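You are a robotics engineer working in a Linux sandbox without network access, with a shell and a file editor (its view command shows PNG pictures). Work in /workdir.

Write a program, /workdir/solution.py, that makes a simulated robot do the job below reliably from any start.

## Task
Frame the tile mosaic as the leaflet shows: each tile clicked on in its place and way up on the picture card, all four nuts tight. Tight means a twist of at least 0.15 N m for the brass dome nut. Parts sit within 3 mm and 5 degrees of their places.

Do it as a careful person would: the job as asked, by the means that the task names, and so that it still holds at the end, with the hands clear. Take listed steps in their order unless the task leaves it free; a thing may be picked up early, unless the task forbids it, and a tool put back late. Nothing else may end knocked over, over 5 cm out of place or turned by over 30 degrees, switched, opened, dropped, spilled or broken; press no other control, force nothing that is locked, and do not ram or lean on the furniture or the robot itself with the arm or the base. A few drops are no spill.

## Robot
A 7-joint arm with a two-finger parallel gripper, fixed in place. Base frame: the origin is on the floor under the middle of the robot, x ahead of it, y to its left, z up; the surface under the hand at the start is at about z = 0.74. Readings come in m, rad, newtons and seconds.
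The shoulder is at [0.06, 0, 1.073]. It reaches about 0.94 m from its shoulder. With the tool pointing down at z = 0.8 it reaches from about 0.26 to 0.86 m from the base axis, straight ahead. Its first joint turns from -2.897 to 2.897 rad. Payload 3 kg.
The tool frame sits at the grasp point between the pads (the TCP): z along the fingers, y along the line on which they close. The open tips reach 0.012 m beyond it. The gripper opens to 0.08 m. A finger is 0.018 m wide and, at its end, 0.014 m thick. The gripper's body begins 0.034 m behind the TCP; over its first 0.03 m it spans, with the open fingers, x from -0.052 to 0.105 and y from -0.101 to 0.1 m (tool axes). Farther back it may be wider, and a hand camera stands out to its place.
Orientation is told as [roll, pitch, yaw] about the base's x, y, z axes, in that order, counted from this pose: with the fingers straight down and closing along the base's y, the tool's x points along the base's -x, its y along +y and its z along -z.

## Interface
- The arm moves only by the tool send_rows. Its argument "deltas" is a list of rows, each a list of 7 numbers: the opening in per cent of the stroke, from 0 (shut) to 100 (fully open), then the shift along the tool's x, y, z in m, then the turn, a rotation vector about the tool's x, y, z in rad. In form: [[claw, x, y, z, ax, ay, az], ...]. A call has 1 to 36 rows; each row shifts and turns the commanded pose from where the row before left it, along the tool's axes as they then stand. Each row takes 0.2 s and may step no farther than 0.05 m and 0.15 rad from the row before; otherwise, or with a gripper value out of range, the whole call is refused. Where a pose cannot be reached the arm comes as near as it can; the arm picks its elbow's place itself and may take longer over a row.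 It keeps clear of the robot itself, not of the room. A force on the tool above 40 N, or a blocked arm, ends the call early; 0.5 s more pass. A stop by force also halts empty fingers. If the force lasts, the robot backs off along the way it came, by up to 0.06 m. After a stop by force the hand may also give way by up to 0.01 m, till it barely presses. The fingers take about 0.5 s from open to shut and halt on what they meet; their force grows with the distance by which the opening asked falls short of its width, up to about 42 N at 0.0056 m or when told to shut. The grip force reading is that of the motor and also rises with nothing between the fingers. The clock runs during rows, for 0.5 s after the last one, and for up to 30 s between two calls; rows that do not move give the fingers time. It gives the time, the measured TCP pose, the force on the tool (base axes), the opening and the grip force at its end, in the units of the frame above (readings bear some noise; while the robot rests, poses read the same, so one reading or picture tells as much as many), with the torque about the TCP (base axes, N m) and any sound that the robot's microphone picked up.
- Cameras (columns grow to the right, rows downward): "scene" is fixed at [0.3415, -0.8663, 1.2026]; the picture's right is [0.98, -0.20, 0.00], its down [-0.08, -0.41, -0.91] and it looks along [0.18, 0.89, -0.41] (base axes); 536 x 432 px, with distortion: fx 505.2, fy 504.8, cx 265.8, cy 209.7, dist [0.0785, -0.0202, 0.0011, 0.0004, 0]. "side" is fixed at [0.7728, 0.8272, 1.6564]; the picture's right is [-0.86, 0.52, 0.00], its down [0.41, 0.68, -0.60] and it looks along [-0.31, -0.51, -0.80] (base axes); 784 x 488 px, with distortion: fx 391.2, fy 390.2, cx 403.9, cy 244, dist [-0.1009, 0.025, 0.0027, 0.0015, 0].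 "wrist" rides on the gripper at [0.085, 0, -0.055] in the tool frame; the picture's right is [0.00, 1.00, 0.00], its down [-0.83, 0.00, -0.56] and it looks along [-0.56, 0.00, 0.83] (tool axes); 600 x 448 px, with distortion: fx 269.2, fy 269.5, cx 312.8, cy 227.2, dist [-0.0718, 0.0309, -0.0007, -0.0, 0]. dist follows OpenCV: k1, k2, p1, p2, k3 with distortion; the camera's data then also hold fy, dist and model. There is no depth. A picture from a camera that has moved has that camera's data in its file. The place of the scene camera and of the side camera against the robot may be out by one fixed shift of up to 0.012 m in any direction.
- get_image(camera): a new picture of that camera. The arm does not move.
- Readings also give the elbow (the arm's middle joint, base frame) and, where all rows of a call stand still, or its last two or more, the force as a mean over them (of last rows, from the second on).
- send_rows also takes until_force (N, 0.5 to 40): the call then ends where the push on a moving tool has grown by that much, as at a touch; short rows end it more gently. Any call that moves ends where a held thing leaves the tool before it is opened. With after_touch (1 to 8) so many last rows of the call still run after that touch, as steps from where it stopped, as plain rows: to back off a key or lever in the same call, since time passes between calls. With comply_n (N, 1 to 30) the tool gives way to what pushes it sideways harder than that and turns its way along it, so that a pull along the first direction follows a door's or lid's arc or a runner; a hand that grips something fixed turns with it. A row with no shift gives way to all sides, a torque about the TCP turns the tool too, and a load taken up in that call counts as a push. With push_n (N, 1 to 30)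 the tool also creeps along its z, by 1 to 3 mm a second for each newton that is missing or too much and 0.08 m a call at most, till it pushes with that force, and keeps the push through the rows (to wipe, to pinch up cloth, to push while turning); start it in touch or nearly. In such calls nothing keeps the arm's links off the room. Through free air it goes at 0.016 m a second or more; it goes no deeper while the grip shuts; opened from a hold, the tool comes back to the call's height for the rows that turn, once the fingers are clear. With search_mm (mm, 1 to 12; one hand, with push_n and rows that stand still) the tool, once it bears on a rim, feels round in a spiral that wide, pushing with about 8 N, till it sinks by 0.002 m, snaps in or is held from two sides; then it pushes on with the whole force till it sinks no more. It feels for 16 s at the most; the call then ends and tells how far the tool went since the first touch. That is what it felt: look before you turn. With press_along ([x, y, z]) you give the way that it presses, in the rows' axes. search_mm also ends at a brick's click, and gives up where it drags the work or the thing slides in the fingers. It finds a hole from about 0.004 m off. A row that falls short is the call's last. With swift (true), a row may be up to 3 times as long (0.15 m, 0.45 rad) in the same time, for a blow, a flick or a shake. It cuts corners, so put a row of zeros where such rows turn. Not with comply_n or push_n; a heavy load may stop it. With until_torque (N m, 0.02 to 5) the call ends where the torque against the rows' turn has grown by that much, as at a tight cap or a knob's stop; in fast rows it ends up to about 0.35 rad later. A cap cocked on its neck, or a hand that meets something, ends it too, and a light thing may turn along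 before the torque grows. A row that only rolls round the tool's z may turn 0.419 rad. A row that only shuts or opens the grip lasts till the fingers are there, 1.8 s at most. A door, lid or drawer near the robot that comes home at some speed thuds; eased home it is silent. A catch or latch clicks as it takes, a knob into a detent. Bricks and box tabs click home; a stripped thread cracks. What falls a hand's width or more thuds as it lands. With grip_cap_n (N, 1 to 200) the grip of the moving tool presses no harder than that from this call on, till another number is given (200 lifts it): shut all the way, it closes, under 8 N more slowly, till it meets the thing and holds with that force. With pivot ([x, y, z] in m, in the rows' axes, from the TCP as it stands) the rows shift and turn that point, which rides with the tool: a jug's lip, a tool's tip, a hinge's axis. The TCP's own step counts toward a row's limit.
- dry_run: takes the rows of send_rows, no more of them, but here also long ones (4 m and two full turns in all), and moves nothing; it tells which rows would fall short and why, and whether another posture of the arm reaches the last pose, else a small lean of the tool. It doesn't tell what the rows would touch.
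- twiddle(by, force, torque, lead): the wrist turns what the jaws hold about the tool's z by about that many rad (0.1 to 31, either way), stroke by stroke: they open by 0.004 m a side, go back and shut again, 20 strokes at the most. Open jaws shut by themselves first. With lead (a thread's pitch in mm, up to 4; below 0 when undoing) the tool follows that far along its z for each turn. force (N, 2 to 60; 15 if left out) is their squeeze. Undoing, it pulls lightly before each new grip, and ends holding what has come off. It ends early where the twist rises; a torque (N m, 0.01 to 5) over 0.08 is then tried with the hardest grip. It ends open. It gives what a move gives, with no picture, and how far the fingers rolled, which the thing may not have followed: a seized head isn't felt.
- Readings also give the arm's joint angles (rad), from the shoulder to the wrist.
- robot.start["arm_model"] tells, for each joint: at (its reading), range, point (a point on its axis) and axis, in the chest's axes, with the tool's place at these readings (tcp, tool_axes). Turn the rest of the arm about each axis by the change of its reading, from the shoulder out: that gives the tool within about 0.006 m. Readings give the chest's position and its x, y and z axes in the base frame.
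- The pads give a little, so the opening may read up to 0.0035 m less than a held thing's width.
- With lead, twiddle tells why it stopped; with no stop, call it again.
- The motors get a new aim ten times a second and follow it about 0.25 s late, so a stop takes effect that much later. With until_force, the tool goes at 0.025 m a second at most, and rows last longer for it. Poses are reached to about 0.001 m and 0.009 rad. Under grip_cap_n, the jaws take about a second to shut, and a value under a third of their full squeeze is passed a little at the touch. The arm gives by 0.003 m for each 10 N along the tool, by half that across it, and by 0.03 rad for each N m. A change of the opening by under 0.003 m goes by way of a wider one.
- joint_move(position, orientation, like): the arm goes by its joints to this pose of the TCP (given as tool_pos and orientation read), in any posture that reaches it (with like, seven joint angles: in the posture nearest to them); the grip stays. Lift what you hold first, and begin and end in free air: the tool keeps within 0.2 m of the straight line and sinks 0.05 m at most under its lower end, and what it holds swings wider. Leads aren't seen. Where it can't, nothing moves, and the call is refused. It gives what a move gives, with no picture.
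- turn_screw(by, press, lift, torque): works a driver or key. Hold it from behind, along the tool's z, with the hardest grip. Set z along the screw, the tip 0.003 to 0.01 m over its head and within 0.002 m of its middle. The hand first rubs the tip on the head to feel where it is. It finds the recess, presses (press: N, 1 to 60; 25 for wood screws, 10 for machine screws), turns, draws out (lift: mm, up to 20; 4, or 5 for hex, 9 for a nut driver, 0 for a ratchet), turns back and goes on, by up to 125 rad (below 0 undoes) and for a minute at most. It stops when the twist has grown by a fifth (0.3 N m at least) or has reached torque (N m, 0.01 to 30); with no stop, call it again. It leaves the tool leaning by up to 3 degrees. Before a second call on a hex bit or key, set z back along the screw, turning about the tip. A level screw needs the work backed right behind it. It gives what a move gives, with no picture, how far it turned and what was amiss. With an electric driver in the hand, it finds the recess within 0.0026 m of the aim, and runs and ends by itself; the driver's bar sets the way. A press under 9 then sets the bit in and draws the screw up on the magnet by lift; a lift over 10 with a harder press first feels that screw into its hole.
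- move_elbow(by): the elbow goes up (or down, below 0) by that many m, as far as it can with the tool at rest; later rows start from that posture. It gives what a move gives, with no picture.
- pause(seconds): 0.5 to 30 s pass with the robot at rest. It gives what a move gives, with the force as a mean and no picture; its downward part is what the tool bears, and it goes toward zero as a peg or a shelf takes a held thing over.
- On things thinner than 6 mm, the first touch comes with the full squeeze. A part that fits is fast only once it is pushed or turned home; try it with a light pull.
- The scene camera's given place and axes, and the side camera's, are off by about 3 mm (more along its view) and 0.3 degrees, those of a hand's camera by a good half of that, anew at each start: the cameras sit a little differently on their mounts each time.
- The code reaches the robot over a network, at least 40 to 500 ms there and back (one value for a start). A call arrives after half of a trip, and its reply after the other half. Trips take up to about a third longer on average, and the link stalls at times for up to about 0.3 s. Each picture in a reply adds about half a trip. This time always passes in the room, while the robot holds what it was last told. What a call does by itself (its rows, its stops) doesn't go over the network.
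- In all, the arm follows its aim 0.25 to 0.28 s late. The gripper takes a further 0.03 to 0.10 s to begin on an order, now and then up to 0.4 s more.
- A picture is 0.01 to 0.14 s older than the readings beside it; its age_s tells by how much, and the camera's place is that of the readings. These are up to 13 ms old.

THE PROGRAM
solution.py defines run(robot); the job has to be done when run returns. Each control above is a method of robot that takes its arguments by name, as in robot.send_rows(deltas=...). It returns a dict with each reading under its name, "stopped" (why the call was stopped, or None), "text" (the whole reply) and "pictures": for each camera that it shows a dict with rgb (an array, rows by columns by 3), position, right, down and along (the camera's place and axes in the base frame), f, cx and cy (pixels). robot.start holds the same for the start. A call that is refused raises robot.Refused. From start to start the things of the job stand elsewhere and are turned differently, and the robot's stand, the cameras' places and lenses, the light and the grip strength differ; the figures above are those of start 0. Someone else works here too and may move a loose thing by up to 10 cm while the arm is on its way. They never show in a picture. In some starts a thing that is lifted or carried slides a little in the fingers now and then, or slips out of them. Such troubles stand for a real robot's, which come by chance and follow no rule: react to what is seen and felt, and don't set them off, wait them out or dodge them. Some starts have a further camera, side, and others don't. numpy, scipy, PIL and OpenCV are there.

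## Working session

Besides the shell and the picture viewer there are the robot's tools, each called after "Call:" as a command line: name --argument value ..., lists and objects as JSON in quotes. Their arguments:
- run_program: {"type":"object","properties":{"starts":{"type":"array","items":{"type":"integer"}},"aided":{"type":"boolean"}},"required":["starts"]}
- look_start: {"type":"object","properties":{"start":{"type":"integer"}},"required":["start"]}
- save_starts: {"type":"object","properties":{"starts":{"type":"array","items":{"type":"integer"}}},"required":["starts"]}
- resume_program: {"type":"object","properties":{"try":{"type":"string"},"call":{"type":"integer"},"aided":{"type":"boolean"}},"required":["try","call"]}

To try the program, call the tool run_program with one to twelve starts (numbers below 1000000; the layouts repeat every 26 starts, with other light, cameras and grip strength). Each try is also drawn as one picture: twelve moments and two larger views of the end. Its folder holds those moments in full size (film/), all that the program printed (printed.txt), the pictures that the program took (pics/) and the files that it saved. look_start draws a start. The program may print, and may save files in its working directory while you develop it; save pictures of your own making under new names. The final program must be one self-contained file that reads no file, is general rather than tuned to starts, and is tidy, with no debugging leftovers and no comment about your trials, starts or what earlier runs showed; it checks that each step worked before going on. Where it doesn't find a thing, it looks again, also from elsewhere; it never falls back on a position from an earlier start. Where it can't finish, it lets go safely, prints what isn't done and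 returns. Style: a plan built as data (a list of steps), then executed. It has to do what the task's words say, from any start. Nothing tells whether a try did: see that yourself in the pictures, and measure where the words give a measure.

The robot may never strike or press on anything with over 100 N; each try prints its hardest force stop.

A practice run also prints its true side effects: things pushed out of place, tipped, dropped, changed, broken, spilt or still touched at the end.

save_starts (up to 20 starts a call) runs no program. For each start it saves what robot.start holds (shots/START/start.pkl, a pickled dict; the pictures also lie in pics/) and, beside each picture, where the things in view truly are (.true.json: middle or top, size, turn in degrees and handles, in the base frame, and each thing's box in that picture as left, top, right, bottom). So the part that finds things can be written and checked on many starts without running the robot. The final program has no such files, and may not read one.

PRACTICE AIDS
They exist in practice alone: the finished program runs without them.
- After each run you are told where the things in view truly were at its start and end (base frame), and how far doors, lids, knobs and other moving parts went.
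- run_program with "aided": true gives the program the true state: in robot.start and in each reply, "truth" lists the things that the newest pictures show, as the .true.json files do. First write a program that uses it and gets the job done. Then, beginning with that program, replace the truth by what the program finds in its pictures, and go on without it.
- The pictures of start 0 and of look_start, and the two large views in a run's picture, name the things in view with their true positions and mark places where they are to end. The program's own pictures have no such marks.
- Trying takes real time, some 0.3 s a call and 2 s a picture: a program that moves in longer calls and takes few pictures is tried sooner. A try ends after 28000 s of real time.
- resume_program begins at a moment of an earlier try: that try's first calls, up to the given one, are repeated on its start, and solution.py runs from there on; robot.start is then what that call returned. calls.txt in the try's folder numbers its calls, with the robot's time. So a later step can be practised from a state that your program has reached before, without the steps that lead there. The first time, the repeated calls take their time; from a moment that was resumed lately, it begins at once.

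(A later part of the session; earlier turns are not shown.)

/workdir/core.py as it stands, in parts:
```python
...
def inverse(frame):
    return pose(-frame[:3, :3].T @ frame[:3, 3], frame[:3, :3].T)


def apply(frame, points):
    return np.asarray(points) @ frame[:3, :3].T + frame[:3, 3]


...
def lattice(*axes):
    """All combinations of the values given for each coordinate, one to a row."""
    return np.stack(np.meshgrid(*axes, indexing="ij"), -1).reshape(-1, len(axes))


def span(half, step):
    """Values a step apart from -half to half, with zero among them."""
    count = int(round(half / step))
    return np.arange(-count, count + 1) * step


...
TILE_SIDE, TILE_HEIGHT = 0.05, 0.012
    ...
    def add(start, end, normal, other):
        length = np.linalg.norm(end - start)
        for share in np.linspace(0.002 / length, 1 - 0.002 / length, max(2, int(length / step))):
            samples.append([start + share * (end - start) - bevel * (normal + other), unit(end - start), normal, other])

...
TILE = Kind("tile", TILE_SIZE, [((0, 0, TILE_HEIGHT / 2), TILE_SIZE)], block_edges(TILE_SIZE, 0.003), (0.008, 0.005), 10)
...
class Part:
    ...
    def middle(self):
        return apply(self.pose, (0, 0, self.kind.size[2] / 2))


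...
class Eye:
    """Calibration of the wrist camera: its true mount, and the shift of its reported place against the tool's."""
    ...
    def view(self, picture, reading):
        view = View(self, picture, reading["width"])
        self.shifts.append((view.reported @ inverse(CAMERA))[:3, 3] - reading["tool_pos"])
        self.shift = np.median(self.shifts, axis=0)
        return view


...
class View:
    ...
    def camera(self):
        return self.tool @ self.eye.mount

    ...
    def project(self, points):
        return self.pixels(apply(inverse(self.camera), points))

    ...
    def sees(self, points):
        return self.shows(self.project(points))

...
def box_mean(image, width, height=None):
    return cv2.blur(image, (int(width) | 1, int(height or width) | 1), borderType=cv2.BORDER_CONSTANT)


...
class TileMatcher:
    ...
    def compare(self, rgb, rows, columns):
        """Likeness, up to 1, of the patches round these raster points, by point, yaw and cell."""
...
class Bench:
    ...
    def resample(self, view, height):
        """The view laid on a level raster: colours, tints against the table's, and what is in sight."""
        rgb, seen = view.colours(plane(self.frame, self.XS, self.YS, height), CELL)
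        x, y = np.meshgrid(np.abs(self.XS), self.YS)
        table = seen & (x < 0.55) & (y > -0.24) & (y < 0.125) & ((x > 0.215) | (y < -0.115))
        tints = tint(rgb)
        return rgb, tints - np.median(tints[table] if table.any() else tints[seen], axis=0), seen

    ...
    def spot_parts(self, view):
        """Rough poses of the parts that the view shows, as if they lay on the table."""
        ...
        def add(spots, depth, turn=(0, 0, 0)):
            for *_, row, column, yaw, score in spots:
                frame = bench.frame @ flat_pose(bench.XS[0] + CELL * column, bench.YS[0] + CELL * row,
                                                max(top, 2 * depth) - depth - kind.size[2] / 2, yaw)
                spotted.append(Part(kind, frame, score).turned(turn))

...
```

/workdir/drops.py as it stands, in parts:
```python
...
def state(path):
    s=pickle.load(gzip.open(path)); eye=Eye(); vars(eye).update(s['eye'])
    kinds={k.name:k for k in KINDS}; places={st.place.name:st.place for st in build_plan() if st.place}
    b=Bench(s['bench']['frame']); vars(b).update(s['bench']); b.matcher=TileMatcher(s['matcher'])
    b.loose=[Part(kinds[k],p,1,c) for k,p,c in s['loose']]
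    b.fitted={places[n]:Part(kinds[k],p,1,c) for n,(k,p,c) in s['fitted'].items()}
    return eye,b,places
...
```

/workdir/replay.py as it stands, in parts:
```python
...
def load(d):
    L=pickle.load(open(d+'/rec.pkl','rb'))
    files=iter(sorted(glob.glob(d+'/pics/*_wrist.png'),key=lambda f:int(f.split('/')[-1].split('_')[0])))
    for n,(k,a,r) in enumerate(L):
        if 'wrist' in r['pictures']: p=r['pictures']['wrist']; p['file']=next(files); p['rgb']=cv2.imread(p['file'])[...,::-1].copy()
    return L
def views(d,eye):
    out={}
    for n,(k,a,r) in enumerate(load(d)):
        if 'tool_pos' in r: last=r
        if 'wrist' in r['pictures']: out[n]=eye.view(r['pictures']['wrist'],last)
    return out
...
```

```bash
cd /workdir; cat src/z_dev.py; cat ex24.py; cat lg.sh; cat drops.py; cat t31.py; cat replay.py; ls runs | tail -12
```

```text
# ================= dev hooks
import gzip, sys, pickle, time, traceback
np.set_printoptions(precision=4, suppress=True, linewidth=220)
_LOG = []
def _short(k, a):
    d = dict(a)
    if 'deltas' in d:
        r = np.array(d.pop('deltas')); d['n'] = len(r); d['claw'] = round(r[-1, 0] * .8, 1); d['sum'] = np.round(r[:, 1:4].sum(0) * 1e3, 1)
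    return k[:4] + ' ' + ' '.join(f'{x}={y}' for x, y in d.items())
class Rec:
    def __init__(s, robot):
        s.r = robot; s.start = robot.start; s.Refused = robot.Refused; s.n = 0
        _LOG.append(('start', {}, s.strip(robot.start)))
    def strip(s, r):
        r = dict(r); r['pictures'] = {k: {a: b for a, b in v.items() if a != 'rgb'} for k, v in r.get('pictures', {}).items()}; return r
    def __getattr__(s, k):
        def f(**a):
            l = getattr(s.r, k)(**a); s.n += 1
            _LOG.append((k, a, s.strip(l)))
            if 'tool_pos' in l:
                ex = {k: v for k, v in l.items() if k not in ['stopped', 'text', 't', 'tool_pos', 'orientation', 'force', 'moment', 'width', 'grip_force', 'joint angles', 'elbow', "joints allow a turn about the tool's z of", 'chest position', 'chest axes', 'pictures', 'truth', 'arm_model', 'stops so far', 'mean force'] and not k.startswith('stopped')}
                print(f'  [{s.n}]', _short(k, a), '| t', l['t'], l['tool_pos'], l['orientation'], 'F', l.get('mean force', l['force']), 'M', l['moment'], 'w', l['width'], (l['stopped'] or '')[:90], ex or '')
            else:
                print(f'  [{s.n}]', k)
                for t in l.get('truth', []):
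                    if t.get('tilt', 0) > 4: print('  TILT', t['name'], t['centre'], t['yaw'], t['tilt'])
            return l
        return f
def devrun(robot, fn):
    out = sys.stdout; sys.stdout = open('log.txt', 'w'); t = time.time()
    try: fn(Rec(robot))
    except Exception: traceback.print_exc(file=sys.stdout); out.write(traceback.format_exc()[-600:])
    finally:
        print('real', time.time() - t); sys.stdout.close(); sys.stdout = out; pickle.dump(_LOG, open('rec.pkl', 'wb'))
        for line in open('log.txt'):
            if line.startswith('!'): out.write(line[:200])
_attempt = attempt
def snapshot(job, what):
    b = job.bench; plain = lambda p: (p.kind.name, p.pose, p.cell)
    pickle.dump(dict(what=what, eye=vars(job.eye), clicks=job.arm.clicks, claw=job.arm.claw, done=[st.what for st in job.done], stray=job.stray and plain(job.stray), matcher=job.bench.matcher.cells,
                     bench={k: v for k, v in vars(b).items() if isinstance(v, np.ndarray)}, loose=[plain(p) for p in b.loose],
                     fitted={k.name: plain(p) for k, p in b.fitted.items()}), gzip.open(f'state_{job.arm.robot.n}.pkz', 'wb'))
def attempt(job, step):
    print('STEP', step.what, job.arm.robot.n)
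    if job.bench and job.bench.matcher and not job.held: snapshot(job, step.what)
    return _attempt(job, step)
_init = TileMatcher.__init__
def _keep(s, cells): _init(s, cells); s.cells = cells
TileMatcher.__init__ = _keep
def restore(robot, path):
    s = pickle.load(gzip.open(path)); job = Job(robot); plan = build_plan(); vars(job.eye).update(s['eye'])
    kinds = {k.name: k for k in KINDS}; places = {st.place.name: st.place for st in plan if st.place}
    b = job.bench = Bench(s['bench']['frame']); vars(b).update(s['bench']); b.matcher = TileMatcher(s['matcher'])
    b.loose = [Part(kinds[k], p, 1, c) for k, p, c in s['loose']]
    b.fitted = {places[n]: Part(kinds[k], p, 1, c) for n, (k, p, c) in s['fitted'].items()}
    job.done = set(plan[:[st.what for st in plan].index(s['what'])]); job.arm.clicks = s['clicks']; job.arm.claw = s['claw']
    if s.get('stray'): k, p, c = s['stray']; job.stray = Part(kinds[k], p, 1, c); b.loose = [q for q in b.loose if np.abs(q.pose - p).max() > 1e-9]
    return job, plan
_run = run
def run(robot): devrun(robot, _run)
def inject(robot, chance):
    rng=np.random.default_rng(round(robot.start['tool_pos'][0]*1e4)); plain=Job.set_on; seen=set()
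    def set_on(job,seat,lead):
        arm,b=job.arm,job.bench; key=(job.held.kind.name,len(b.fitted))
        if key not in seen and rng.random()<chance[job.held.kind]:
            goal=raised(b.board@seat@inverse(job.held.pose),CARRY-seat[2,3]); arm.unwind()
            poses=route(arm.tool,goal); n=max(rng.integers(len(poses)),1); f=arm.call
            def call(c,deltas,**o):
                for r in deltas[-2:]: r[0]=min(100,(job.held.kind.size[1]+.012)/.0008)
                return f(c,deltas=deltas,**o)
            seen.add(key); print('! INJECT',key,robot.n); arm.call=call
            try: arm.follow((poses+[poses[-1]]*2)[:n+2][:36])
            finally: del arm.call
        seen.add(key)
        return plain(job,seat,lead)
    Job.set_on=set_on
def fn(robot):
    inject(robot,{TILE:.15,LONG_RAIL:.5,SHORT_RAIL:.5,NUT:.6}); _run(robot)
def run(robot): devrun(robot,fn)
#!/bin/bash
# lg.sh run from to : compact log between calls
awk -v a=$2 -v b=$3 '/^  \[/{n=substr($1,2)+0} n>=a&&n<=b' runs/$1/log.txt | grep -v 'get_image' | sed 's/stopped in row/STOP/; s/the force on the tool changed by as much as was asked.*/force/; s/; the commanded.*//; s/^  //; s/send //; s/, / /g' | cut -c1-${4:-230}
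from core import *
from replay import load
import glob,gzip,pickle
def state(path):
    s=pickle.load(gzip.open(path)); eye=Eye(); vars(eye).update(s['eye'])
    kinds={k.name:k for k in KINDS}; places={st.place.name:st.place for st in build_plan() if st.place}
    b=Bench(s['bench']['frame']); vars(b).update(s['bench']); b.matcher=TileMatcher(s['matcher'])
    b.loose=[Part(kinds[k],p,1,c) for k,p,c in s['loose']]
    b.fitted={places[n]:Part(kinds[k],p,1,c) for n,(k,p,c) in s['fitted'].items()}
    return eye,b,places
NAMES=['red','orange','yellow','green','teal','purple','pink','white','blue','black']
def drops(pattern='runs/016_start*'):
    for d in sorted(glob.glob(pattern)):
        L=None
        for l in open(d+'/log.txt'):
            if l.startswith('DROP'):
                L=L or load(d); f=l.split(); n0,n1=int(f[1]),int(f[2]); eye,b,places=state(f'{d}/state_{n0}.pkz'); place=places[' '.join(f[3:-3])]
                views=[eye.view(L[n][2]['pictures']['wrist'],L[n-1][2]) for n in range(n0,n1+1) if 'wrist' in L[n][2]['pictures']]
                at=apply(b.frame,(float(f[-2]),float(f[-1]),0))
                key=NAMES[place.cell] if place.kind is TILE else place.kind.name.split()[0]
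                T=[t for t in L[n1][2]['truth'] if key in t['name']]
                t=min(T,key=lambda t:np.linalg.norm(t['centre']-at),default=None)
                yield f'{d[-7:]}:{n0}',b,place,views,at,t
if __name__=='__main__':
    ims=[]
    for name,b,place,views,at,t in drops():
        print(len(ims),name,place.kind.name,place.cell,len(views),None if t is None else (np.round(apply(inverse(b.frame),t['centre'])*1e3).tolist(),t['tilt'],'moved',round(np.hypot(*(t['centre']-at)[:2])*1e3)))
        c=np.array(t['centre']) if t else at+(0,0,.02); v=views[1]; x,y=v.project(c); h=130 if place.kind in RAILS else 60
        im=cv2.resize(cv2.getRectSubPix(np.uint8(v.rgb),(2*h,2*h),(float(x),float(y))),(170,170),interpolation=cv2.INTER_CUBIC)
        cv2.putText(im,str(len(ims)),(3,14),0,.5,(255,255,0)); ims.append(im)
    while len(ims)%7: ims.append(ims[0]*0)
    cv2.imwrite('v/a.png',np.vstack([np.hstack(ims[i:i+7]) for i in range(0,len(ims),7)])[...,::-1])
from drops import *
import time,sys,io,contextlib,multiprocessing as mp
cv2.setNumThreads(1)
D=list(drops())
def f(i):
    name,b,place,views,at,t=D[i]; t0=time.time(); o=io.StringIO()
    with contextlib.redirect_stdout(o): p=locate_stray(b,views,Part(place.kind,pose(at),cell=place.cell))
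    c=np.array(t['centre']) if t else None
    r=None if p is None else (np.round((p.middle()-c)*1e3,1).tolist() if t else np.round(apply(inverse(b.frame),p.middle())*1e3).tolist(),'tilt',round(np.degrees(tilt_of(p.pose))),t and t['tilt'],'yaw',t and round(wrap(np.degrees(yaw_of(p.pose))-t['yaw'],360)),round(float(p.quality),2))
    return f"{i} {place.kind.name} t={time.time()-t0:.1f} {r}"+('\n'+o.getvalue().rstrip() if len(sys.argv)>1 else '')
for r in mp.Pool(2).imap(f,list(map(int,sys.argv[1:])) or range(len(D))): print(r)
import glob, pickle, cv2, numpy as np
def load(d):
    L=pickle.load(open(d+'/rec.pkl','rb'))
    files=iter(sorted(glob.glob(d+'/pics/*_wrist.png'),key=lambda f:int(f.split('/')[-1].split('_')[0])))
    for n,(k,a,r) in enumerate(L):
        if 'wrist' in r['pictures']: p=r['pictures']['wrist']; p['file']=next(files); p['rgb']=cv2.imread(p['file'])[...,::-1].copy()
    return L
def views(d,eye):
    out={}
    for n,(k,a,r) in enumerate(load(d)):
        if 'tool_pos' in r: last=r
        if 'wrist' in r['pictures']: out[n]=eye.view(r['pictures']['wrist'],last)
    return out
class End(BaseException): pass
class Replay:
    class Refused(Exception): pass
    def __init__(s,d,stop=None): s.L=load(d); s.start=s.L[0][2]; s.n=0; s.stop=stop
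    def __getattr__(s,k):
        def f(**a):
            s.n+=1
            if s.n>=len(s.L) or s.L[s.n][0]!=k or s.n==s.stop: raise End(f'at {s.n}: wanted {k}')
            return s.L[s.n][2]
        return f
016_start56
016_start59
016_start6
016_start61
016_start8
017_start56
018_start8
019_start0
020_start105
020_start107
020_start108
020_start109
```

```bash
cd /workdir; grep -n -v -E "^(held|board|left|confirm|close|press|TILT)" runs/020_start107/printed.txt | cut -c1-170 | head -220
```

```text
1:! INJECT ('tile', 1) 54
2:! click on tile 2 of the top row: the part has slipped from the jaws
3:! click on tile 2 of the top row: the part has slipped from the jaws
4:! click on tile 2 of the bottom row: no tile for it lies on the table
5:! click on tile 2 of the bottom row: the tile does not lie as it did
6:! click on tile 2 of the bottom row: the tile does not sit right
7:! click on tile 2 of the bottom row: the part has slipped from the jaws
8:! click on tile 2 of the bottom row: the tile does not sit right
9:! click on tile 2 of the bottom row: the arm fell short (stopped in row 3: the force on the tool passed its limit at 40 N (the readings are from after the stop); the co
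10:! put the hand away: the arm fell short (stopped in row 4: the force on the tool passed its limit at 53 N (the readings are from after the stop); the commanded pose is
11:! put the hand away: the arm fell short (stopped in row 4: the force on the tool passed its limit at 59 N (the readings are from after the stop); the commanded pose is
12:! Not done: click on tile 2 of the bottom row; click on tile 4 of the bottom row; look the tiles over; lay the top rail; lay the bottom rail; lay the left rail; lay th
```

```bash
cd /workdir; grep -n -v -E "^(held|board|left|press|  \[)" runs/020_start107/log.txt | cut -c1-150 | awk 'BEGIN{p=0} /tile 5 of the bottom/{p=1} p' | grep -v TILT | head -150; grep -i -A22 "truly" runs/020_start107/*.txt | head -60; ls runs/020_start107 | head -40
```

```text
303:STEP click on tile 5 of the bottom row 214
304:grasp tile 5 of the bottom row False None 2.04 [ 0.3236 -0.8241  0.757 ] [1.3729 0.7    0.    ] 0.07266572288621574
307:close 0.95 [1.383  1.3549 0.    ]
327:   [335.   1.   6.] 0.04 0.94
328:   face 9 9 0.94 0.94
329:stray 4 [335.0593   1.1617   7.1081] 0.04 False True
330:grasp tile 5 of the bottom row True None 0.1 [ 0.276  -0.6795  0.756 ] [0.669 0.    0.   ] 0.068
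333:close 0.95 [-0.172   0.0467  0.    ]
351:confirm tile 5 of the bottom row 0.8 [-0.155  -0.8736 -0.714 ] [ 1.1852 -0.8578 -3.305 ]
352:STEP click on tile 2 of the bottom row 250
371:! click on tile 2 of the bottom row: no tile for it lies on the table
372:STEP click on tile 2 of the bottom row 268
381:   [ -0. -34.  25.] 0.02 0.97
382:   [ -0. -34.  25.] 0.03 0.97
383:   [-66.  32.  25.] 0.01 0.97
384:   [-66.  32.  25.] 0.02 0.97
385:   [-66.  32.  26.] 0.06 0.95
386:   [-132.  -33.   24.] 0.01 0.95
387:   [ 0. 32. 25.] 0.03 0.97
388:   [-0. 32. 25.] 0.03 0.96
389:   [-132.   33.   24.] 0.01 0.92
390:   [66. 32. 25.] 0.02 0.97
391:   [66. 32. 25.] 0.02 0.96
392:   [-132.   33.   24.] 0.02 0.87
393:   [-132.   16.   24.] 0.04 0.71
394:   [-0.  0. 24.] 0.22 0.7
395:   face 6 6 0.51 0.51
396:   hollow [0.26 0.31 0.29 0.13]
397:stray 4 [-0.121   0.2015 24.2204] 2.92 False False
398:grasp tile 2 of the bottom row False None 2.54 [ 0.5067 -0.4322  0.7764] [-0.7168 -0.3415 -0.2298] 0.058
401:close 0.76 [-1.9392  1.7232  0.    ]
426:   [ 309. -114.    7.] 0.03 0.88
427:   face 7 6 0.4 0.16
428:   hollow [0.86 0.87 0.85 0.82]
429:   [ 309. -114.    7.] 0.06 0.87
430:   face 7 6 0.4 0.19
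431:   hollow [0.85 0.87 0.85 0.81]
432:   [ 309. -114.    7.] 0.04 0.86
433:   face 7 6 0.4 0.18
434:   hollow [0.86 0.87 0.85 0.82]
435:   [ 309. -114.    7.] 0.05 0.86
436:   face 7 6 0.4 0.18
437:   hollow [0.86 0.87 0.85 0.82]
438:   [ 309. -114.    7.] 0.05 0.86
439:   face 7 6 0.4 0.18
440:   hollow [0.86 0.87 0.85 0.82]
441:   [ 309. -114.    7.] 0.06 0.85
442:   face 7 6 0.4 0.18
443:   hollow [0.86 0.87 0.85 0.82]
444:   [ 309. -113.   11.] 0.27 0.74
445:   face 7 6 0.42 0.18
446:   hollow [0.87 0.88 0.84 0.82]
447:   [ 320. -108.    7.] 0.37 0.62
448:   face 9 6 0.51 0.14
449:   hollow [1.12 1.1  1.15 1.35]
450:   [ 320. -108.    7.] 0.37 0.61
451:   face 9 6 0.51 0.14
452:   hollow [1.12 1.11 1.14 1.35]
453:   [ 320. -108.    7.] 0.37 0.61
454:   face 9 6 0.51 0.14
455:   hollow [1.12 1.11 1.14 1.35]
456:   [ 320. -108.    7.] 0.37 0.61
457:   face 9 6 0.51 0.14
458:   hollow [1.12 1.1  1.14 1.34]
459:   [ 309. -115.   22.] 0.11 0.59
460:   face 7 6 0.33 0.23
461:   hollow [0.87 0.87 0.78 0.74]
462:   [ 309. -115.   23.] 0.17 0.59
463:   face 3 6 0.33 0.13
464:   hollow [0.86 0.86 0.77 0.73]
465:   [ 314. -125.    7.] 0.04 0.51
466:   [ 314. -125.    7.] 0.06 0.51
467:   [221. -54.   9.] 0.19 0.6
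468:   face 0 6 0.54 0.23
469:   hollow [1.11 1.44 1.4  1.41]
470:   [ 303. -102.    8.] 0.1 0.5
471:   [ 303. -102.    8.] 0.1 0.49
472:   [ 304. -103.    4.] 0.51 0.46
473:   [ 297. -119.   10.] 0.24 0.43
487:   [ 309. -113.    7.] 0.05 0.92
488:   face 7 6 0.4 0.19
489:   hollow [0.85 0.88 0.86 0.85]
490:   [ 309. -113.    7.] 0.05 0.92
491:   face 7 6 0.4 0.19
492:   hollow [0.85 0.88 0.86 0.84]
493:   [ 309. -114.    7.] 0.08 0.91
494:   face 7 6 0.4 0.21
495:   hollow [0.84 0.87 0.84 0.82]
496:   [ 309. -114.    7.] 0.07 0.9
497:   face 7 6 0.4 0.21
498:   hollow [0.84 0.87 0.84 0.83]
499:   [ 309. -114.    7.] 0.1 0.89
500:   face 7 6 0.4 0.21
501:   hollow [0.84 0.87 0.84 0.82]
502:   [ 309. -114.    7.] 0.09 0.89
503:   face 7 6 0.4 0.21
504:   hollow [0.84 0.87 0.84 0.82]
505:   [ 309. -113.   11.] 0.27 0.79
506:   face 7 6 0.37 0.23
507:   hollow [0.84 0.87 0.81 0.76]
508:   [ 320. -108.    8.] 0.21 0.63
509:   face 9 6 0.42 0.16
510:   hollow [1.2  1.17 1.05 1.03]
511:   [ 320. -108.    7.] 0.36 0.62
512:   face 9 6 0.51 0.15
513:   hollow [1.16 1.12 1.22 1.47]
514:   [ 320. -108.    7.] 0.36 0.62
515:   face 9 6 0.51 0.15
516:   hollow [1.17 1.13 1.2  1.46]
517:   [ 308. -114.   16.] 0.33 0.59
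518:   face 7 6 0.38 0.2
519:   hollow [0.86 0.87 0.84 0.81]
520:   [ 313. -112.   12.] 0.28 0.58
521:   face 3 6 0.32 0.16
522:   hollow [0.87 0.85 0.86 0.88]
523:   [ 314. -125.    8.] 0.11 0.55
524:   face 6 6 0.38 0.38
525:   hollow [0.76 0.77 0.8  0.8 ]
526:   [ 314. -125.    8.] 0.11 0.55
527:   face 6 6 0.37 0.37
528:   hollow [0.76 0.77 0.82 0.8 ]
529:   [ 314. -125.    8.] 0.11 0.54
530:   [ 304. -103.    4.] 0.51 0.51
531:   [ 314. -113.   25.] 0.12 0.5
532:   [ 303. -102.    8.] 0.24 0.52
533:   [ 314. -113.   25.] 0.15 0.49
547:   [133. -34.  24.] 0.03 0.93
548:   [ 309. -113.    6.] 0.04 0.88
549:   face 7 6 0.36 0.18
550:   hollow [0.87 0.88 0.88 0.86]
551:   [133. -33.  23.] 0.01 0.9
552:   [ 309. -114.    7.] 0.07 0.86
553:   face 7 6 0.36 0.18
554:   hollow [0.87 0.88 0.87 0.86]
555:   [ 309. -114.    6.] 0.03 0.85
556:   face 7 6 0.36 0.19
557:   hollow [0.86 0.88 0.87 0.85]
558:   [ 309. -114.   12.] 0.26 0.77
559:   face 7 6 0.39 0.28
560:   hollow [0.82 0.86 0.89 0.85]
561:   [ 309. -114.   11.] 0.25 0.76
562:   face 7 6 0.39 0.28
563:   hollow [0.82 0.86 0.89 0.85]
564:   [133. -18.  24.] 0.04 0.82
565:   [132.   4.  22.] 0.32 0.75
566:   face 0 6 0.37 0.09
567:   hollow [0.91 0.78 0.72 0.73]
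568:   [ 320. -109.    6.] 0.42 0.65
569:   face 9 6 0.48 0.24
570:   hollow [1.1  1.07 1.09 1.12]
calls.txt
film
film.png
log.txt
pics
printed.txt
rec.pkl
solution.py
state_139.pkz
state_14.pkz
state_154.pkz
state_167.pkz
state_183.pkz
state_198.pkz
state_214.pkz
state_250.pkz
state_268.pkz
state_32.pkz
state_372.pkz
state_47.pkz
state_518.pkz
state_588.pkz
```

```bash
cd /workdir; grep -n -E "^(STEP|!|grasp|stray|close|confirm|press|  TILT)|heard" runs/020_start107/log.txt | cut -c1-200 | sed 's/|.*{/ {/' | head -90; python - <<'E'
from drops import *
import glob
for n in (14,32,47,139,154,214,250,268):
    try:
        eye,b,pl=state(f'runs/020_start107/state_{n}.pkz')
        print(n,[(p.cell,np.round(apply(inverse(b.frame),p.middle())[:2]*1e3).tolist()) for p in b.loose if p.kind is TILE])
    except Exception as e: print(n,e)
E
```

```text
1:STEP find the board 0
4:STEP calibrate the camera 2
16:STEP read the picture card 12
19:STEP find the parts 14
38:STEP click on tile 1 of the top row 32
39:grasp tile 1 of the top row True None 0.02 [ 0.1524 -0.5355  0.756 ] [-2.85  0.    0.  ] 0.068
42:close 0.97 [0.3376 0.6407 0.    ]
54:  [44] send until_force=6 n=11 claw=0.0 sum=[ 0.  -0.1 12.4] | t 112.1 [0.6295, -0.372, 0.7738] [0.0, -0.003, -2.354] F [-0.1, -1.1, 0.7] M [-0.01, 0.02, 0.02] w 0.0494 stopped in row 11: the force
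59:confirm tile 1 of the top row 0.94 [0.0464 0.3468 0.2294] [ 0.7648 -0.8802 -0.4364]
60:STEP click on tile 2 of the top row 47
61:grasp tile 2 of the top row True None 0.08 [ 0.7901 -0.1919  0.756 ] [-1.01  0.    0.  ] 0.068
64:close 0.93 [0.6369 0.0744 0.    ]
70:! INJECT ('tile', 1) 54
72:! click on tile 2 of the top row: the part has slipped from the jaws
73:STEP click on tile 2 of the top row 55
85:stray 4 [-140.8661   29.0591   36.8175] 0.02 False False
86:grasp tile 2 of the top row False None 0.06 [ 0.6324 -0.3629  0.7868] [-2.0282  0.      0.0113] 0.068
90:close 0.91 [0.7311 0.1784 0.    ]
112:stray 4 [-538.6551 -179.6868    8.119 ] 0.06 False True
113:grasp tile 2 of the top row True None 0.09 [0.7666 0.0658 0.756 ] [-3.0546  0.      0.    ] 0.068
116:close 0.95 [ 0.2555 -0.1529  0.    ]
126:! click on tile 2 of the top row: the part has slipped from the jaws
127:STEP click on tile 2 of the top row 94
132:  TILT orange poured tile [0.555, -0.413, 0.766] -137.0 18
135:  TILT orange poured tile [0.555, -0.413, 0.766] -137.0 18
138:  TILT orange poured tile [0.555, -0.413, 0.766] -137.0 18
141:  TILT orange poured tile [0.555, -0.413, 0.766] -137.0 18
144:stray 4 [-50.2757   9.6038  26.5377] 0.3 False False
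145:grasp tile 2 of the top row False None 0.2 [ 0.5549 -0.4138  0.7766] [-0.8282  0.      0.0241] 0.068
148:  TILT orange poured tile [0.555, -0.413, 0.766] -137.0 18
149:close 0.96 [-0.0741  0.1372  0.    ]
171:stray 4 [ 279.475  -178.9245    7.1286] 0.03 False True
172:grasp tile 2 of the top row True None 0.3 [ 0.1881 -0.5127  0.756 ] [0.2505 0.     0.    ] 0.058
175:close 0.98 [0.036  0.1051 0.    ]
187:  [136] send until_force=6 n=11 claw=0.0 sum=[-0.1  0.  12. ] | t 376.6 [0.5825, -0.4196, 0.7738] [0.0, 0.003, 0.785] F [0.1, -0.8, 0.6] M [0.1, -0.05, 0.0] w 0.0496 stopped in row 11: the force o
192:confirm tile 2 of the top row 1.0 [ 0.5656 -0.1755  1.0624] [0.4813 4.7226 2.798 ]
193:STEP click on tile 3 of the top row 139
194:grasp tile 3 of the top row True None 0.2 [ 0.2321 -0.699   0.756 ] [0.6818 0.     0.    ] 0.068
197:close 0.98 [-0.0715  0.9673  0.    ]
209:  [151] send until_force=6 n=10 claw=0.0 sum=[-0.3 -0.  11.9] | t 409.0 [0.5363, -0.4658, 0.774] [0.002, 0.012, -2.358] F [0.0, 0.4, 0.9] M [-0.07, 0.05, -0.05] w 0.0495 stopped in row 10: the for
214:confirm tile 3 of the top row 0.94 [-0.2943 -0.1357  1.1495] [-0.676  -4.4881 -1.4384]
215:STEP click on tile 4 of the top row 154
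216:grasp tile 4 of the top row True None 0.18 [ 0.618  -0.0463  0.756 ] [-1.8643  0.      0.    ] 0.068
219:close 0.86 [0.6185 1.3488 0.    ]
229:  [164] send until_force=6 n=11 claw=0.0 sum=[ 0.   0.  12.4] | t 438.1 [0.4898, -0.5117, 0.774] [0.0, -0.004, 0.78] F [-0.6, -0.3, 0.3] M [0.04, 0.0, -0.01] w 0.0496 stopped in row 11: the force 
234:confirm tile 4 of the top row 0.99 [ 0.441  -0.0842  0.6371] [-0.2021  2.2182  0.8575]
235:STEP click on tile 5 of the top row 167
236:grasp tile 5 of the top row True None 0.33 [ 0.7688 -0.047   0.756 ] [2.3001 0.     0.    ] 0.068
239:close 0.99 [0.6102 1.1988 0.    ]
252:  [180] send until_force=6 n=10 claw=0.0 sum=[-1.2  0.  11.9] | t 469.0 [0.4483, -0.5522, 0.7754] [0.0, 0.096, 0.773] F [0.0, 0.4, 1.3] M [0.14, -0.13, -0.01] w 0.0497 stopped in row 10: the force
257:confirm tile 5 of the top row 1.0 [ 0.4142 -0.2791  0.3786] [-2.8732  4.5861 -2.5254]
258:STEP click on tile 1 of the bottom row 183
259:grasp tile 1 of the bottom row True None 0.05 [ 0.1063 -0.6842  0.756 ] [0.4592 0.     0.    ] 0.068
262:close 0.98 [0.9266 0.6957 0.    ]
274:  [195] send until_force=6 n=10 claw=0.0 sum=[-0.2  0.  11.6] | t 497.5 [0.583, -0.3255, 0.7735] [-0.002, 0.009, 2.354] F [0.4, -1.5, 0.2] M [0.1, 0.08, -0.02] w 0.0494 stopped in row 10: the forc
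279:confirm tile 1 of the bottom row 0.95 [-0.1367 -0.471  -0.0397] [7.7942 1.2872 2.8771]
280:STEP click on tile 3 of the bottom row 198
281:grasp tile 3 of the bottom row True None 0.1 [ 0.2058 -0.5961  0.756 ] [-0.863  0.     0.   ] 0.068
285:close 0.95 [0.7351 0.1356 0.    ]
297:  [211] send until_force=6 n=11 claw=0.0 sum=[-0.3  0.1 12.5] | t 532.2 [0.4885, -0.4178, 0.7743] [-0.005, 0.016, -0.787] F [0.1, 0.0, 1.1] M [-0.03, -0.08, -0.01] w 0.0495 stopped in row 11: the 
302:confirm tile 3 of the bottom row 1.0 [-0.0413 -1.0941  1.1768] [ 8.1054 -2.07    5.0639]
303:STEP click on tile 5 of the bottom row 214
304:grasp tile 5 of the bottom row False None 2.04 [ 0.3236 -0.8241  0.757 ] [1.3729 0.7    0.    ] 0.07266572288621574
307:close 0.95 [1.383  1.3549 0.    ]
329:stray 4 [335.0593   1.1617   7.1081] 0.04 False True
330:grasp tile 5 of the bottom row True None 0.1 [ 0.276  -0.6795  0.756 ] [0.669 0.    0.   ] 0.068
333:close 0.95 [-0.172   0.0467  0.    ]
346:  [247] send until_force=6 n=10 claw=0.0 sum=[-0.  0. 12.] | t 623.9 [0.3961, -0.5124, 0.779] [0.0, -0.002, 2.355] F [0.2, -0.1, 1.5] M [0.05, 0.02, -0.01] w 0.0488 stopped in row 7: the force on 
351:confirm tile 5 of the bottom row 0.8 [-0.155  -0.8736 -0.714 ] [ 1.1852 -0.8578 -3.305 ]
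352:STEP click on tile 2 of the bottom row 250
371:! click on tile 2 of the bottom row: no tile for it lies on the table
372:STEP click on tile 2 of the bottom row 268
397:stray 4 [-0.121   0.2015 24.2204] 2.92 False False
398:grasp tile 2 of the bottom row False None 2.54 [ 0.5067 -0.4322  0.7764] [-0.7168 -0.3415 -0.2298] 0.058
401:close 0.76 [-1.9392  1.7232  0.    ]
405:  [282] send n=6 claw=0.0 sum=[-20.6 -13.4 -56.9]  {'heard': 'pop'}
408:  TILT white poured tile [0.186, -0.567, 0.86] -111.0 89
416:  TILT white poured tile [0.214, -0.58, 0.746] -110.0 180
419:  TILT white poured tile [0.214, -0.58, 0.746] -110.0 180
422:  TILT white poured tile [0.214, -0.58, 0.746] -110.0 180
425:  TILT white poured tile [0.214, -0.58, 0.746] -110.0 180
477:  TILT white poured tile [0.214, -0.58, 0.746] -110.0 180
480:  TILT white poured tile [0.214, -0.58, 0.746] -110.0 180
483:  TILT white poured tile [0.214, -0.58, 0.746] -110.0 180
486:  TILT white poured tile [0.214, -0.58, 0.746] -110.0 180
537:  TILT white poured tile [0.214, -0.58, 0.746] -110.0 180
540:  TILT white poured tile [0.214, -0.58, 0.746] -110.0 180
543:  TILT white poured tile [0.214, -0.58, 0.746] -110.0 180
546:  TILT white poured tile [0.214, -0.58, 0.746] -110.0 180
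589:  TILT white poured tile [0.214, -0.58, 0.746] -110.0 180
14 []
32 [(np.int64(0), [321.0, -188.0]), (np.int64(8), [-384.0, -69.0]), (np.int64(9), [410.0, 141.0]), (np.int64(5), [458.0, -115.0]), (np.int64(2), [380.0, -16.0]), (np.int64(7), [326.0, -107.0]), (np.int64(1), [-373.0, 19.0]), (np.int64(4), [-460.0, -91.0]), (np.int64(3), [-354.0, -205.0])]
47 [(np.int64(8), [-384.0, -69.0]), (np.int64(9), [410.0, 141.0]), (np.int64(5), [458.0, -115.0]), (np.int64(2), [380.0, -16.0]), (np.int64(7), [326.0, -107.0]), (np.int64(1), [-373.0, 19.0]), (np.int64(4), [-460.0, -91.0]), (np.int64(3), [-354.0, -205.0])]
139 [(np.int64(8), [-384.0, -69.0]), (np.int64(9), [410.0, 141.0]), (np.int64(5), [458.0, -115.0]), (np.int64(2), [380.0, -16.0]), (np.int64(7), [326.0, -107.0]), (np.int64(4), [-460.0, -91.0]), (np.int64(3), [-354.0, -205.0])]
154 [(np.int64(8), [-384.0, -69.0]), (np.int64(9), [410.0, 141.0]), (np.int64(5), [458.0, -115.0]), (np.int64(7), [326.0, -107.0]), (np.int64(4), [-460.0, -91.0]), (np.int64(3), [-354.0, -205.0])]
214 [(np.int64(8), [-384.0, -69.0]), (np.int64(9), [410.0, 141.0])]
250 [(np.int64(8), [-384.0, -69.0])]
268 [(np.int64(8), [-384.0, -69.0])]
```

```bash
cd /workdir; cat pic.py; cat > t40.py <<'E'
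from drops import *
from replay import views
d='runs/020_start107'
L=load(d)
for t in L[0][2]['truth']: print(t['name'],t['centre'],t['yaw'])
eye,b,pl=state(d+'/state_32.pkz')
V=views(d,eye)
pk=[t for t in L[0][2]['truth'] if 'pink' in t['name']][0]
print(apply(inverse(b.frame),pk['centre']))
ims=[]
for n,v in V.items():
    if 14<n<=32:
        t=[t for t in L[n][2]['truth'] if 'pink' in t['name']]
        print(n,[x['centre'] for x in t],[(p.cell,round(float(p.quality),2),np.round(apply(inverse(b.frame),p.middle())[:2]*1e3).tolist()) for p in b.spot_parts(v) if p.kind is TILE and np.linalg.norm(p.middle()-pk['centre'])<.05])
        if t: ims.append(np.uint8(v.rgb))
cv2.imwrite('v/a.png',np.hstack(ims[:2])[...,::-1])
E
python t40.py
```

```text
import sys,cv2,numpy as np
from replay import load
# pic.py run:call[:x0,y0,x1,y1] ... -> v/a.png
ims=[];C={}
for a in sys.argv[1:]:
    f=a.split(':'); L=C.setdefault(f[0],None) or load('runs/'+f[0]); C[f[0]]=L; n=int(f[1])
    while 'wrist' not in L[n][2]['pictures']: n+=1
    im=L[n][2]['pictures']['wrist']['rgb'][...,::-1].copy()
    if len(f)>2: x0,y0,x1,y1=map(int,f[2].split(',')); im=cv2.resize(im[y0:y1,x0:x1],(600,448),interpolation=cv2.INTER_CUBIC)
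    cv2.putText(im,f'{f[0][-7:]}:{n}',(5,15),0,.5,(0,255,255)); ims.append(im)
if len(ims)%2 and len(ims)>1: ims.append(ims[0]*0)
cv2.imwrite('v/a.png',np.vstack([np.hstack(ims[i:i+2]) for i in range(0,len(ims),2)]))
long frame rail [0.338, -0.303, 0.75] -135.0
short frame rail [0.73, -0.262, 0.75] -61.0
long frame rail [0.394, -0.336, 0.75] -133.0
short frame rail [0.357, -0.622, 0.75] -45.0
brass dome nut [0.702, 0.045, 0.747] -18.0
brass dome nut [0.595, -0.172, 0.747] 139.0
brass dome nut [0.138, -0.801, 0.747] 88.0
brass dome nut [0.349, -0.721, 0.747] -162.0
red poured tile [0.153, -0.535, 0.746] -163.0
orange poured tile [0.791, -0.192, 0.746] -60.0
yellow poured tile [0.232, -0.698, 0.746] 38.0
green poured tile [0.619, -0.045, 0.746] 73.0
teal poured tile [0.774, -0.051, 0.746] -48.0
purple poured tile [0.108, -0.684, 0.746] 116.0
pink poured tile [0.538, -0.108, 0.746] -145.0
white poured tile [0.207, -0.596, 0.746] -139.0
[-0.25409095 -0.21821499  0.00598781]
16 [[0.538, -0.108, 0.746]] []
18 [[0.538, -0.108, 0.746]] [(np.int64(7), 0.81, [-228.0, -222.0]), (np.int64(7), 0.8, [-248.0, -194.0])]
20 [[0.538, -0.108, 0.746]] []
22 [[0.538, -0.108, 0.746]] [(np.int64(7), 0.8, [-248.0, -194.0]), (np.int64(6), 0.69, [-268.0, -218.0])]
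24 [[0.538, -0.108, 0.746]] []
26 [[0.538, -0.108, 0.746]] []
28 [[0.538, -0.108, 0.746]] [(np.int64(7), 0.81, [-252.0, -194.0]), (np.int64(7), 0.64, [-288.0, -212.0])]
30 [[0.538, -0.108, 0.746]] []
32 [[0.538, -0.108, 0.746]] []
```

```bash
cd /workdir; cat >> t40.py <<'E'
ims=[]
for n in (16,18,22,28):
    v=V[n]; x,y=v.project(np.array(pk['centre'])); 
    ims.append(cv2.resize(cv2.getRectSubPix(np.uint8(v.rgb),(100,100),(float(x),float(y))),(300,300),interpolation=cv2.INTER_CUBIC))
cells=[cv2.resize(np.uint8(c),(120,120),interpolation=cv2.INTER_CUBIC) for c in b.matcher.cells]
cv2.imwrite('v/a.png',np.vstack([np.hstack(ims),np.hstack(cells)])[...,::-1])
E
python t40.py >/dev/null
```

```text
Traceback (most recent call last):
  File "/workdir/t40.py", line 21, in <module>
    cells=[cv2.resize(np.uint8(c),(120,120),interpolation=cv2.INTER_CUBIC) for c in b.matcher.cells]
                                                                                    ^^^^^^^^^^^^^^^
AttributeError: 'TileMatcher' object has no attribute 'cells'
```

View /workdir/v/a.png

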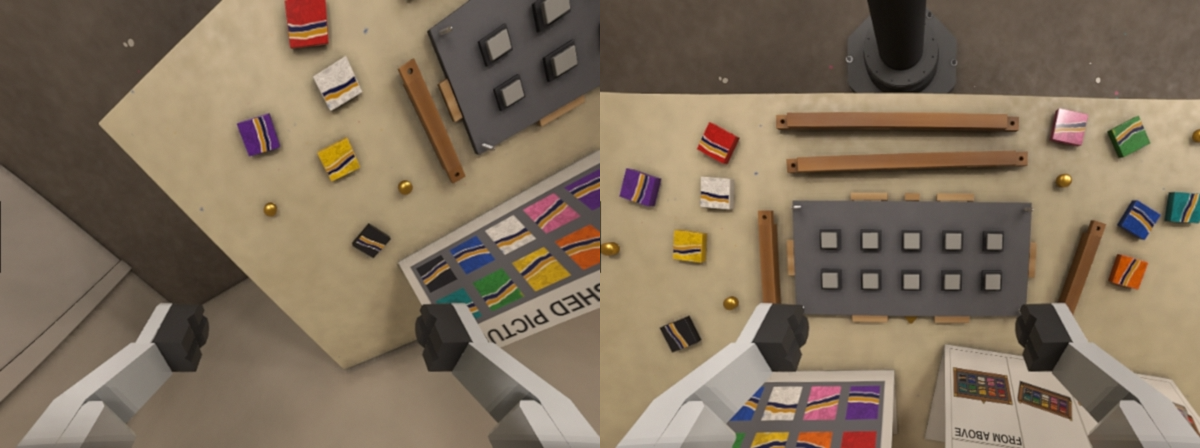

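```bash
cd /workdir; sed -i "s/for c in b.matcher.cells/for c in pickle.load(gzip.open(d+'\/state_32.pkz'))['matcher']/" t40.py; python t40.py >/dev/null
```

```text
(no output)
```

View /workdir/v/a.png

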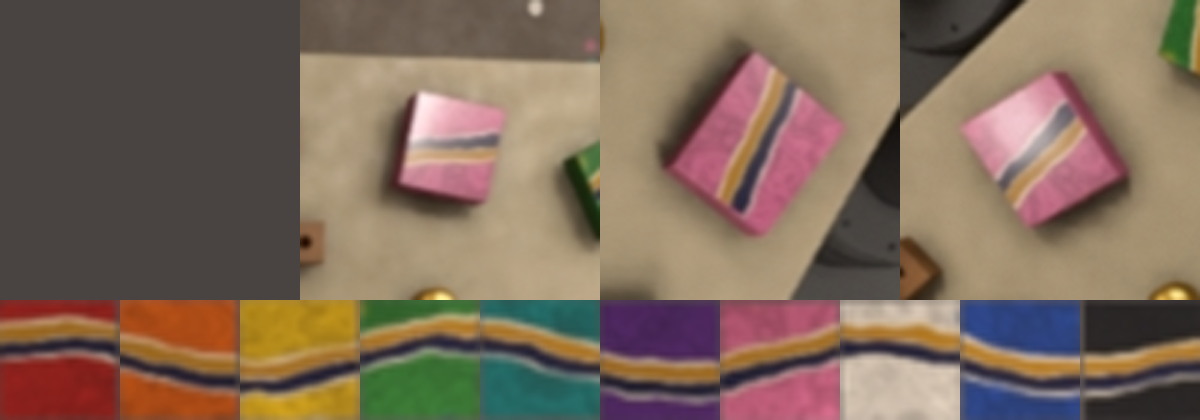

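```bash
cd /workdir; cat > t41.py <<'E'
from drops import *
from replay import views
d='runs/020_start107'
L=load(d)
eye,b,pl=state(d+'/state_32.pkz')
V=views(d,eye)
ims=[]
for n in (18,20,22,24,26,28,30):
    v=V[n]; rgb,tints,seen=b.resample(v,TILE_HEIGHT)
    for t in L[n][2]['truth']:
        if 'pink' in t['name']:
            r,c=b.cells(np.array(t['centre'])); near=lattice(span(2,1),span(2,1)).astype(int)+(r,c)
            s=b.matcher.compare(rgb,*near.T)
            roots=np.sqrt(rgb); busy=(box_mean(roots ** 2, 13) - box_mean(roots, 13) ** 2).sum(-1)
            print(n,seen[r,c],np.round(s.max((0,1)),2),busy[r,c], b.stand_foot[c])
            ims.append(cv2.resize(np.uint8(rgb[r-25:r+25,c-25:c+25]),(170,170),interpolation=cv2.INTER_NEAREST))
cv2.imwrite('v/a.png',np.hstack(ims)[...,::-1])
E
python t41.py
```

```text
18 True [0.42 0.27 0.25 0.25 0.08 0.17 0.68 0.49 0.1  0.24] 2.831543 0.182
20 False [ 0.48  0.46  0.46  0.24 -0.03  0.03  0.38  0.43 -0.11  0.14] 0.0743866 0.182
22 True [0.37 0.43 0.34 0.21 0.13 0.22 0.91 0.5  0.19 0.21] 6.800293 0.182
24 False [0.36 0.13 0.22 0.27 0.09 0.05 0.43 0.47 0.03 0.15] 1.2464447 0.182
26 False [0.44 0.48 0.44 0.23 0.05 0.17 0.23 0.16 0.05 0.3 ] 0.039466858 0.182
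28 True [0.51 0.24 0.2  0.22 0.09 0.24 0.61 0.34 0.14 0.38] 3.2033386 0.182
30 False [ 0.43  0.52  0.46  0.21 -0.03  0.12  0.23  0.22 -0.04  0.27] 0.04600525 0.182
```

```bash
cd /workdir; cat > t42.py <<'E'
from drops import *
import glob
ims=[]
for d in sorted(glob.glob('runs/01[4-9]_*')+glob.glob('runs/020_*')):
    try: L=load(d)
    except Exception as e: continue
    seen=set(); eye=Eye()
    for n,(k,a,r) in enumerate(L):
        if 'tool_pos' in r: last=r
        if 'wrist' in r['pictures']:
            v=None
            for t in r.get('truth',[]):
                if 'tile' in t['name'] and t.get('tilt',0)>150:
                    v=v or eye.view(r['pictures']['wrist'],last); c=np.array(t['centre']); dist=np.linalg.norm(v.camera[:3,3]-c)
                    key=(t['name'],round(c[0],2),round(c[1],2))
                    if dist<.3 and v.sees(c) and sum(s[0]==key for s in seen)<3:
                        seen.add((key,n)); x,y=v.project(c); h=int(.045*270/dist)
                        im=cv2.resize(cv2.getRectSubPix(np.uint8(v.rgb),(2*h,2*h),(float(x),float(y))),(170,170),interpolation=cv2.INTER_CUBIC)
                        cv2.putText(im,f'{d[-7:]}:{n}',(3,14),0,.45,(255,255,0)); ims.append(im); print(d,n,t['name'],t['centre'],t['yaw'],t['tilt'])
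while len(ims)%7: ims.append(ims[0]*0)
cv2.imwrite('v/a.png',np.vstack([np.hstack(ims[i:i+7]) for i in range(0,len(ims),7)])[...,::-1])
E
python t42.py
```

```text
runs/020_start107 290 white poured tile [0.214, -0.58, 0.746] -110.0 180
runs/020_start107 292 white poured tile [0.214, -0.58, 0.746] -110.0 180
runs/020_start107 294 white poured tile [0.214, -0.58, 0.746] -110.0 180
runs/020_start109 215 white poured tile [0.781, 0.081, 0.746] -146.0 180
runs/020_start109 217 white poured tile [0.781, 0.081, 0.746] -146.0 180
runs/020_start109 219 white poured tile [0.781, 0.081, 0.746] -146.0 180
```

View /workdir/v/a.png

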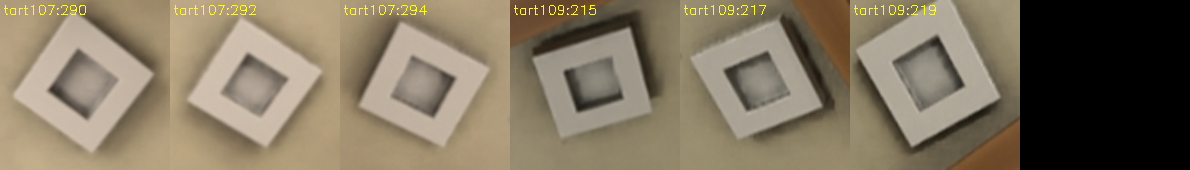

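```bash
cd /workdir; grep -n -E "^(STEP|!|grasp|stray|close|confirm|press)" runs/020_start105/log.txt | cut -c1-170 | tail -42; ls runs/020_start105/*.pkz | tail -30 | xargs -n1 basename | tr '\n' ' '; ./lg.sh 020_start109 20 36 200
```

```text
1122:STEP tighten the top right nut 768
1181:confirm the top right nut 0.9 [0.2428 0.1329 0.2391] [ 0.1886 -0.5987 -0.0171]
1182:STEP put on the bottom right nut 826
1183:grasp the bottom right nut True None 0.0 [0.2915 0.4519 0.7553] [-1.9222  0.      0.    ] 0.039999999999999994
1186:close 1.0 [-0.6597 -0.3143  0.    ]
1192:! INJECT ('nut', 16) 833
1194:! put on the bottom right nut: the part has slipped from the jaws
1195:STEP put on the bottom right nut 834
1208:stray 4 [-230.6376 -189.5587    8.1431] 0.06 False True
1209:grasp the bottom right nut True None 0.01 [0.3361 0.3307 0.7553] [-2.5615  0.      0.    ] 0.039999999999999994
1212:close 0.96 [-0.5079 -0.0568  0.    ]
1231:confirm the bottom right nut 0.96 [-0.2378  0.1585  0.4357] [ 0.6559 -0.3722  0.0279]
1232:STEP tighten the bottom right nut 861
1287:confirm the bottom right nut 0.88 [-0.2881 -0.3331  0.3814] [ 0.3541 -0.211   0.0088]
1288:STEP put on the top left nut 915
1289:grasp the top left nut False None 0.6 [ 0.2996 -0.0959  0.7564] [-0.8765  0.3     0.    ] 0.039999999999999994
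1292:close 1.0 [0.2028 0.2678 0.    ]
1314:stray 4 [ 239.1254 -161.2392    7.6165] 0.01 False True
1315:grasp the top left nut True None 0.01 [ 0.3631 -0.1391  0.7553] [2.8747 0.     0.    ] 0.039999999999999994
1318:close 0.94 [-0.364   0.1318  0.    ]
1324:! INJECT ('nut', 17) 942
1326:! put on the top left nut: the part has slipped from the jaws
1327:STEP put on the top left nut 943
1343:stray 4 [ 163.2696 -112.1246   10.999 ] 1.54 False False
1344:! put on the top left nut: the nut cannot be gripped where it lies
1345:STEP put on the top left nut 953
1360:stray 4 [ 163.4581 -111.9669   11.0121] 1.54 False False
1361:! put on the top left nut: the nut cannot be gripped where it lies
1362:STEP put on the top left nut 962
1377:stray 4 [ 163.3246 -112.0533   11.1878] 1.53 False False
1378:! put on the top left nut: the nut cannot be gripped where it lies
1379:STEP put on the top left nut 971
1394:stray 4 [ 163.4097 -112.0708   11.1745] 1.53 False False
1395:! put on the top left nut: the nut cannot be gripped where it lies
1396:STEP put on the top left nut 980
1411:stray 4 [ 163.3208 -112.096    11.023 ] 1.55 False False
1412:! put on the top left nut: the nut cannot be gripped where it lies
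1413:STEP put on the top left nut 989
1428:stray 4 [ 163.3226 -112.0852   11.2681] 1.52 False False
1429:! put on the top left nut: the nut cannot be gripped where it lies
1430:STEP put the hand away 998
1431:! Not done: put on the top left nut; tighten the top left nut; look the mosaic over
state_130.pkz state_149.pkz state_165.pkz state_179.pkz state_18.pkz state_196.pkz state_221.pkz state_275.pkz state_331.pkz state_34.pkz state_389.pkz state_456.pkz state_461.pkz state_47.pkz state_478.pkz state_500.pkz state_591.pkz state_666.pkz state_698.pkz state_752.pkz state_768.pkz state_826.pkz state_861.pkz state_915.pkz state_953.pkz state_962.pkz state_971.pkz state_980.pkz state_989.pkz state_998.pkz STEP click on tile 1 of the top row 20
grasp tile 1 of the top row False None 0.74 [0.8701 0.1139 0.757 ] [2.3937 0.3    0.    ] 0.068
[21] n=24 claw=80.0 sum=[ 454.3 -478.1  430.5] | t 62.1 [0.8751 0.1131 0.8372] [0.005 0.303 2.4] F [0.65 -0.24 0.22] M [-0.02 0.02 0.01] w 0.08  
close 0.99 [0.3114 0.1903 0.    ]
[23] n=5 claw=68.0 sum=[-20.7   2.2  52.5] | t 64.3 [0.8664 0.1143 0.7802] [-0.004 0.304 2.387] F [0.28 0.08 -0.23] M [-0.01 0.02 0.03] w 0.0682  
[24] n=3 claw=68.0 sum=[ 3.1 -2.6  0.2] | t 65.6 [0.8697 0.1132 0.7798] [0.003 0.293 2.398] F [0.49 -0.13 0.11] M [-0.03 0.01 0.01] w 0.0682  
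[25] n=3 claw=68.0 sum=[ 0.2 -1.2 -1.2] | t 67.0 [0.8722 0.1148 0.7806] [-0.003 0.304 2.388] F [-0.17 -0.13 0.01] M [-0.03 0.03 0.02] w 0.0682  
[26] n=3 claw=68.0 sum=[-0.7  1.7 -0.6] | t 68.4 [0.87 0.1142 0.7804] [0.005 0.302 2.389] F [-0.13 0.0 -0.05] M [-0.01 -0.01 -0.01] w 0.0682  
[27] until_force=6 n=8 claw=68.0 sum=[-7.  -0.1 22.4] | t 70.8 [0.8716 0.1146 0.7664] [0.0 0.302 2.39] F [0.3 -0.4 0.3] M [0.04 -0.04 0.01] w 0.0682 STOP 8: force
! click on tile 1 of the top row: a finger met something beside the tile
STEP click on tile 1 of the top row 27
[28] n=7 claw=68.0 sum=[ 18.3   0.  -58.7] | t 73.0 [0.8705 0.1145 0.8274] [0.002 0.302 2.391] F [-0.7 -0.3 0.1] M [0.0 -0.01 0.0] w 0.0682  
[29] n=22 claw=80.0 sum=[ 151.9   34.  -244.2] | t 78.2 [0.7856 -0.0093 1.0902] [0.002 0.003 -0.01] F [-0.29 -0.07 0.02] M [0.01 0.02 0.02] w 0.08  
[31] n=12 claw=80.0 sum=[170.4 289.5  22.4] | t 81.7 [0.5621 0.2465 1.1045] [0.0 0.497 0.454] F [-0.33 0.33 0.3] M [0.07 0.0 0.01] w 0.08  
[33] n=15 claw=80.0 sum=[-65.9 447.6 -26. ] | t 85.9 [0.2717 0.6111 1.1054] [0.004 0.304 1.241] F [0.0 0.17 0.25] M [0.01 0.0 0.06] w 0.08  
grasp tile 1 of the top row False None 2.7 [0.8974 0.16   0.7587] [-2.6921  0.45    0.    ] 0.07989549935644885
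[35] n=32 claw=80.0 sum=[ 457.  -120.4  474. ] | t 99.1 [0.898 0.1596 0.8352] [-0.002 0.449 -2.695] F [0.57 -0.37 0.22] M [0.02 0.0 -0.06] w 0.08  
close 0.97 [ 0.3382 -0.438   0.    ]
```

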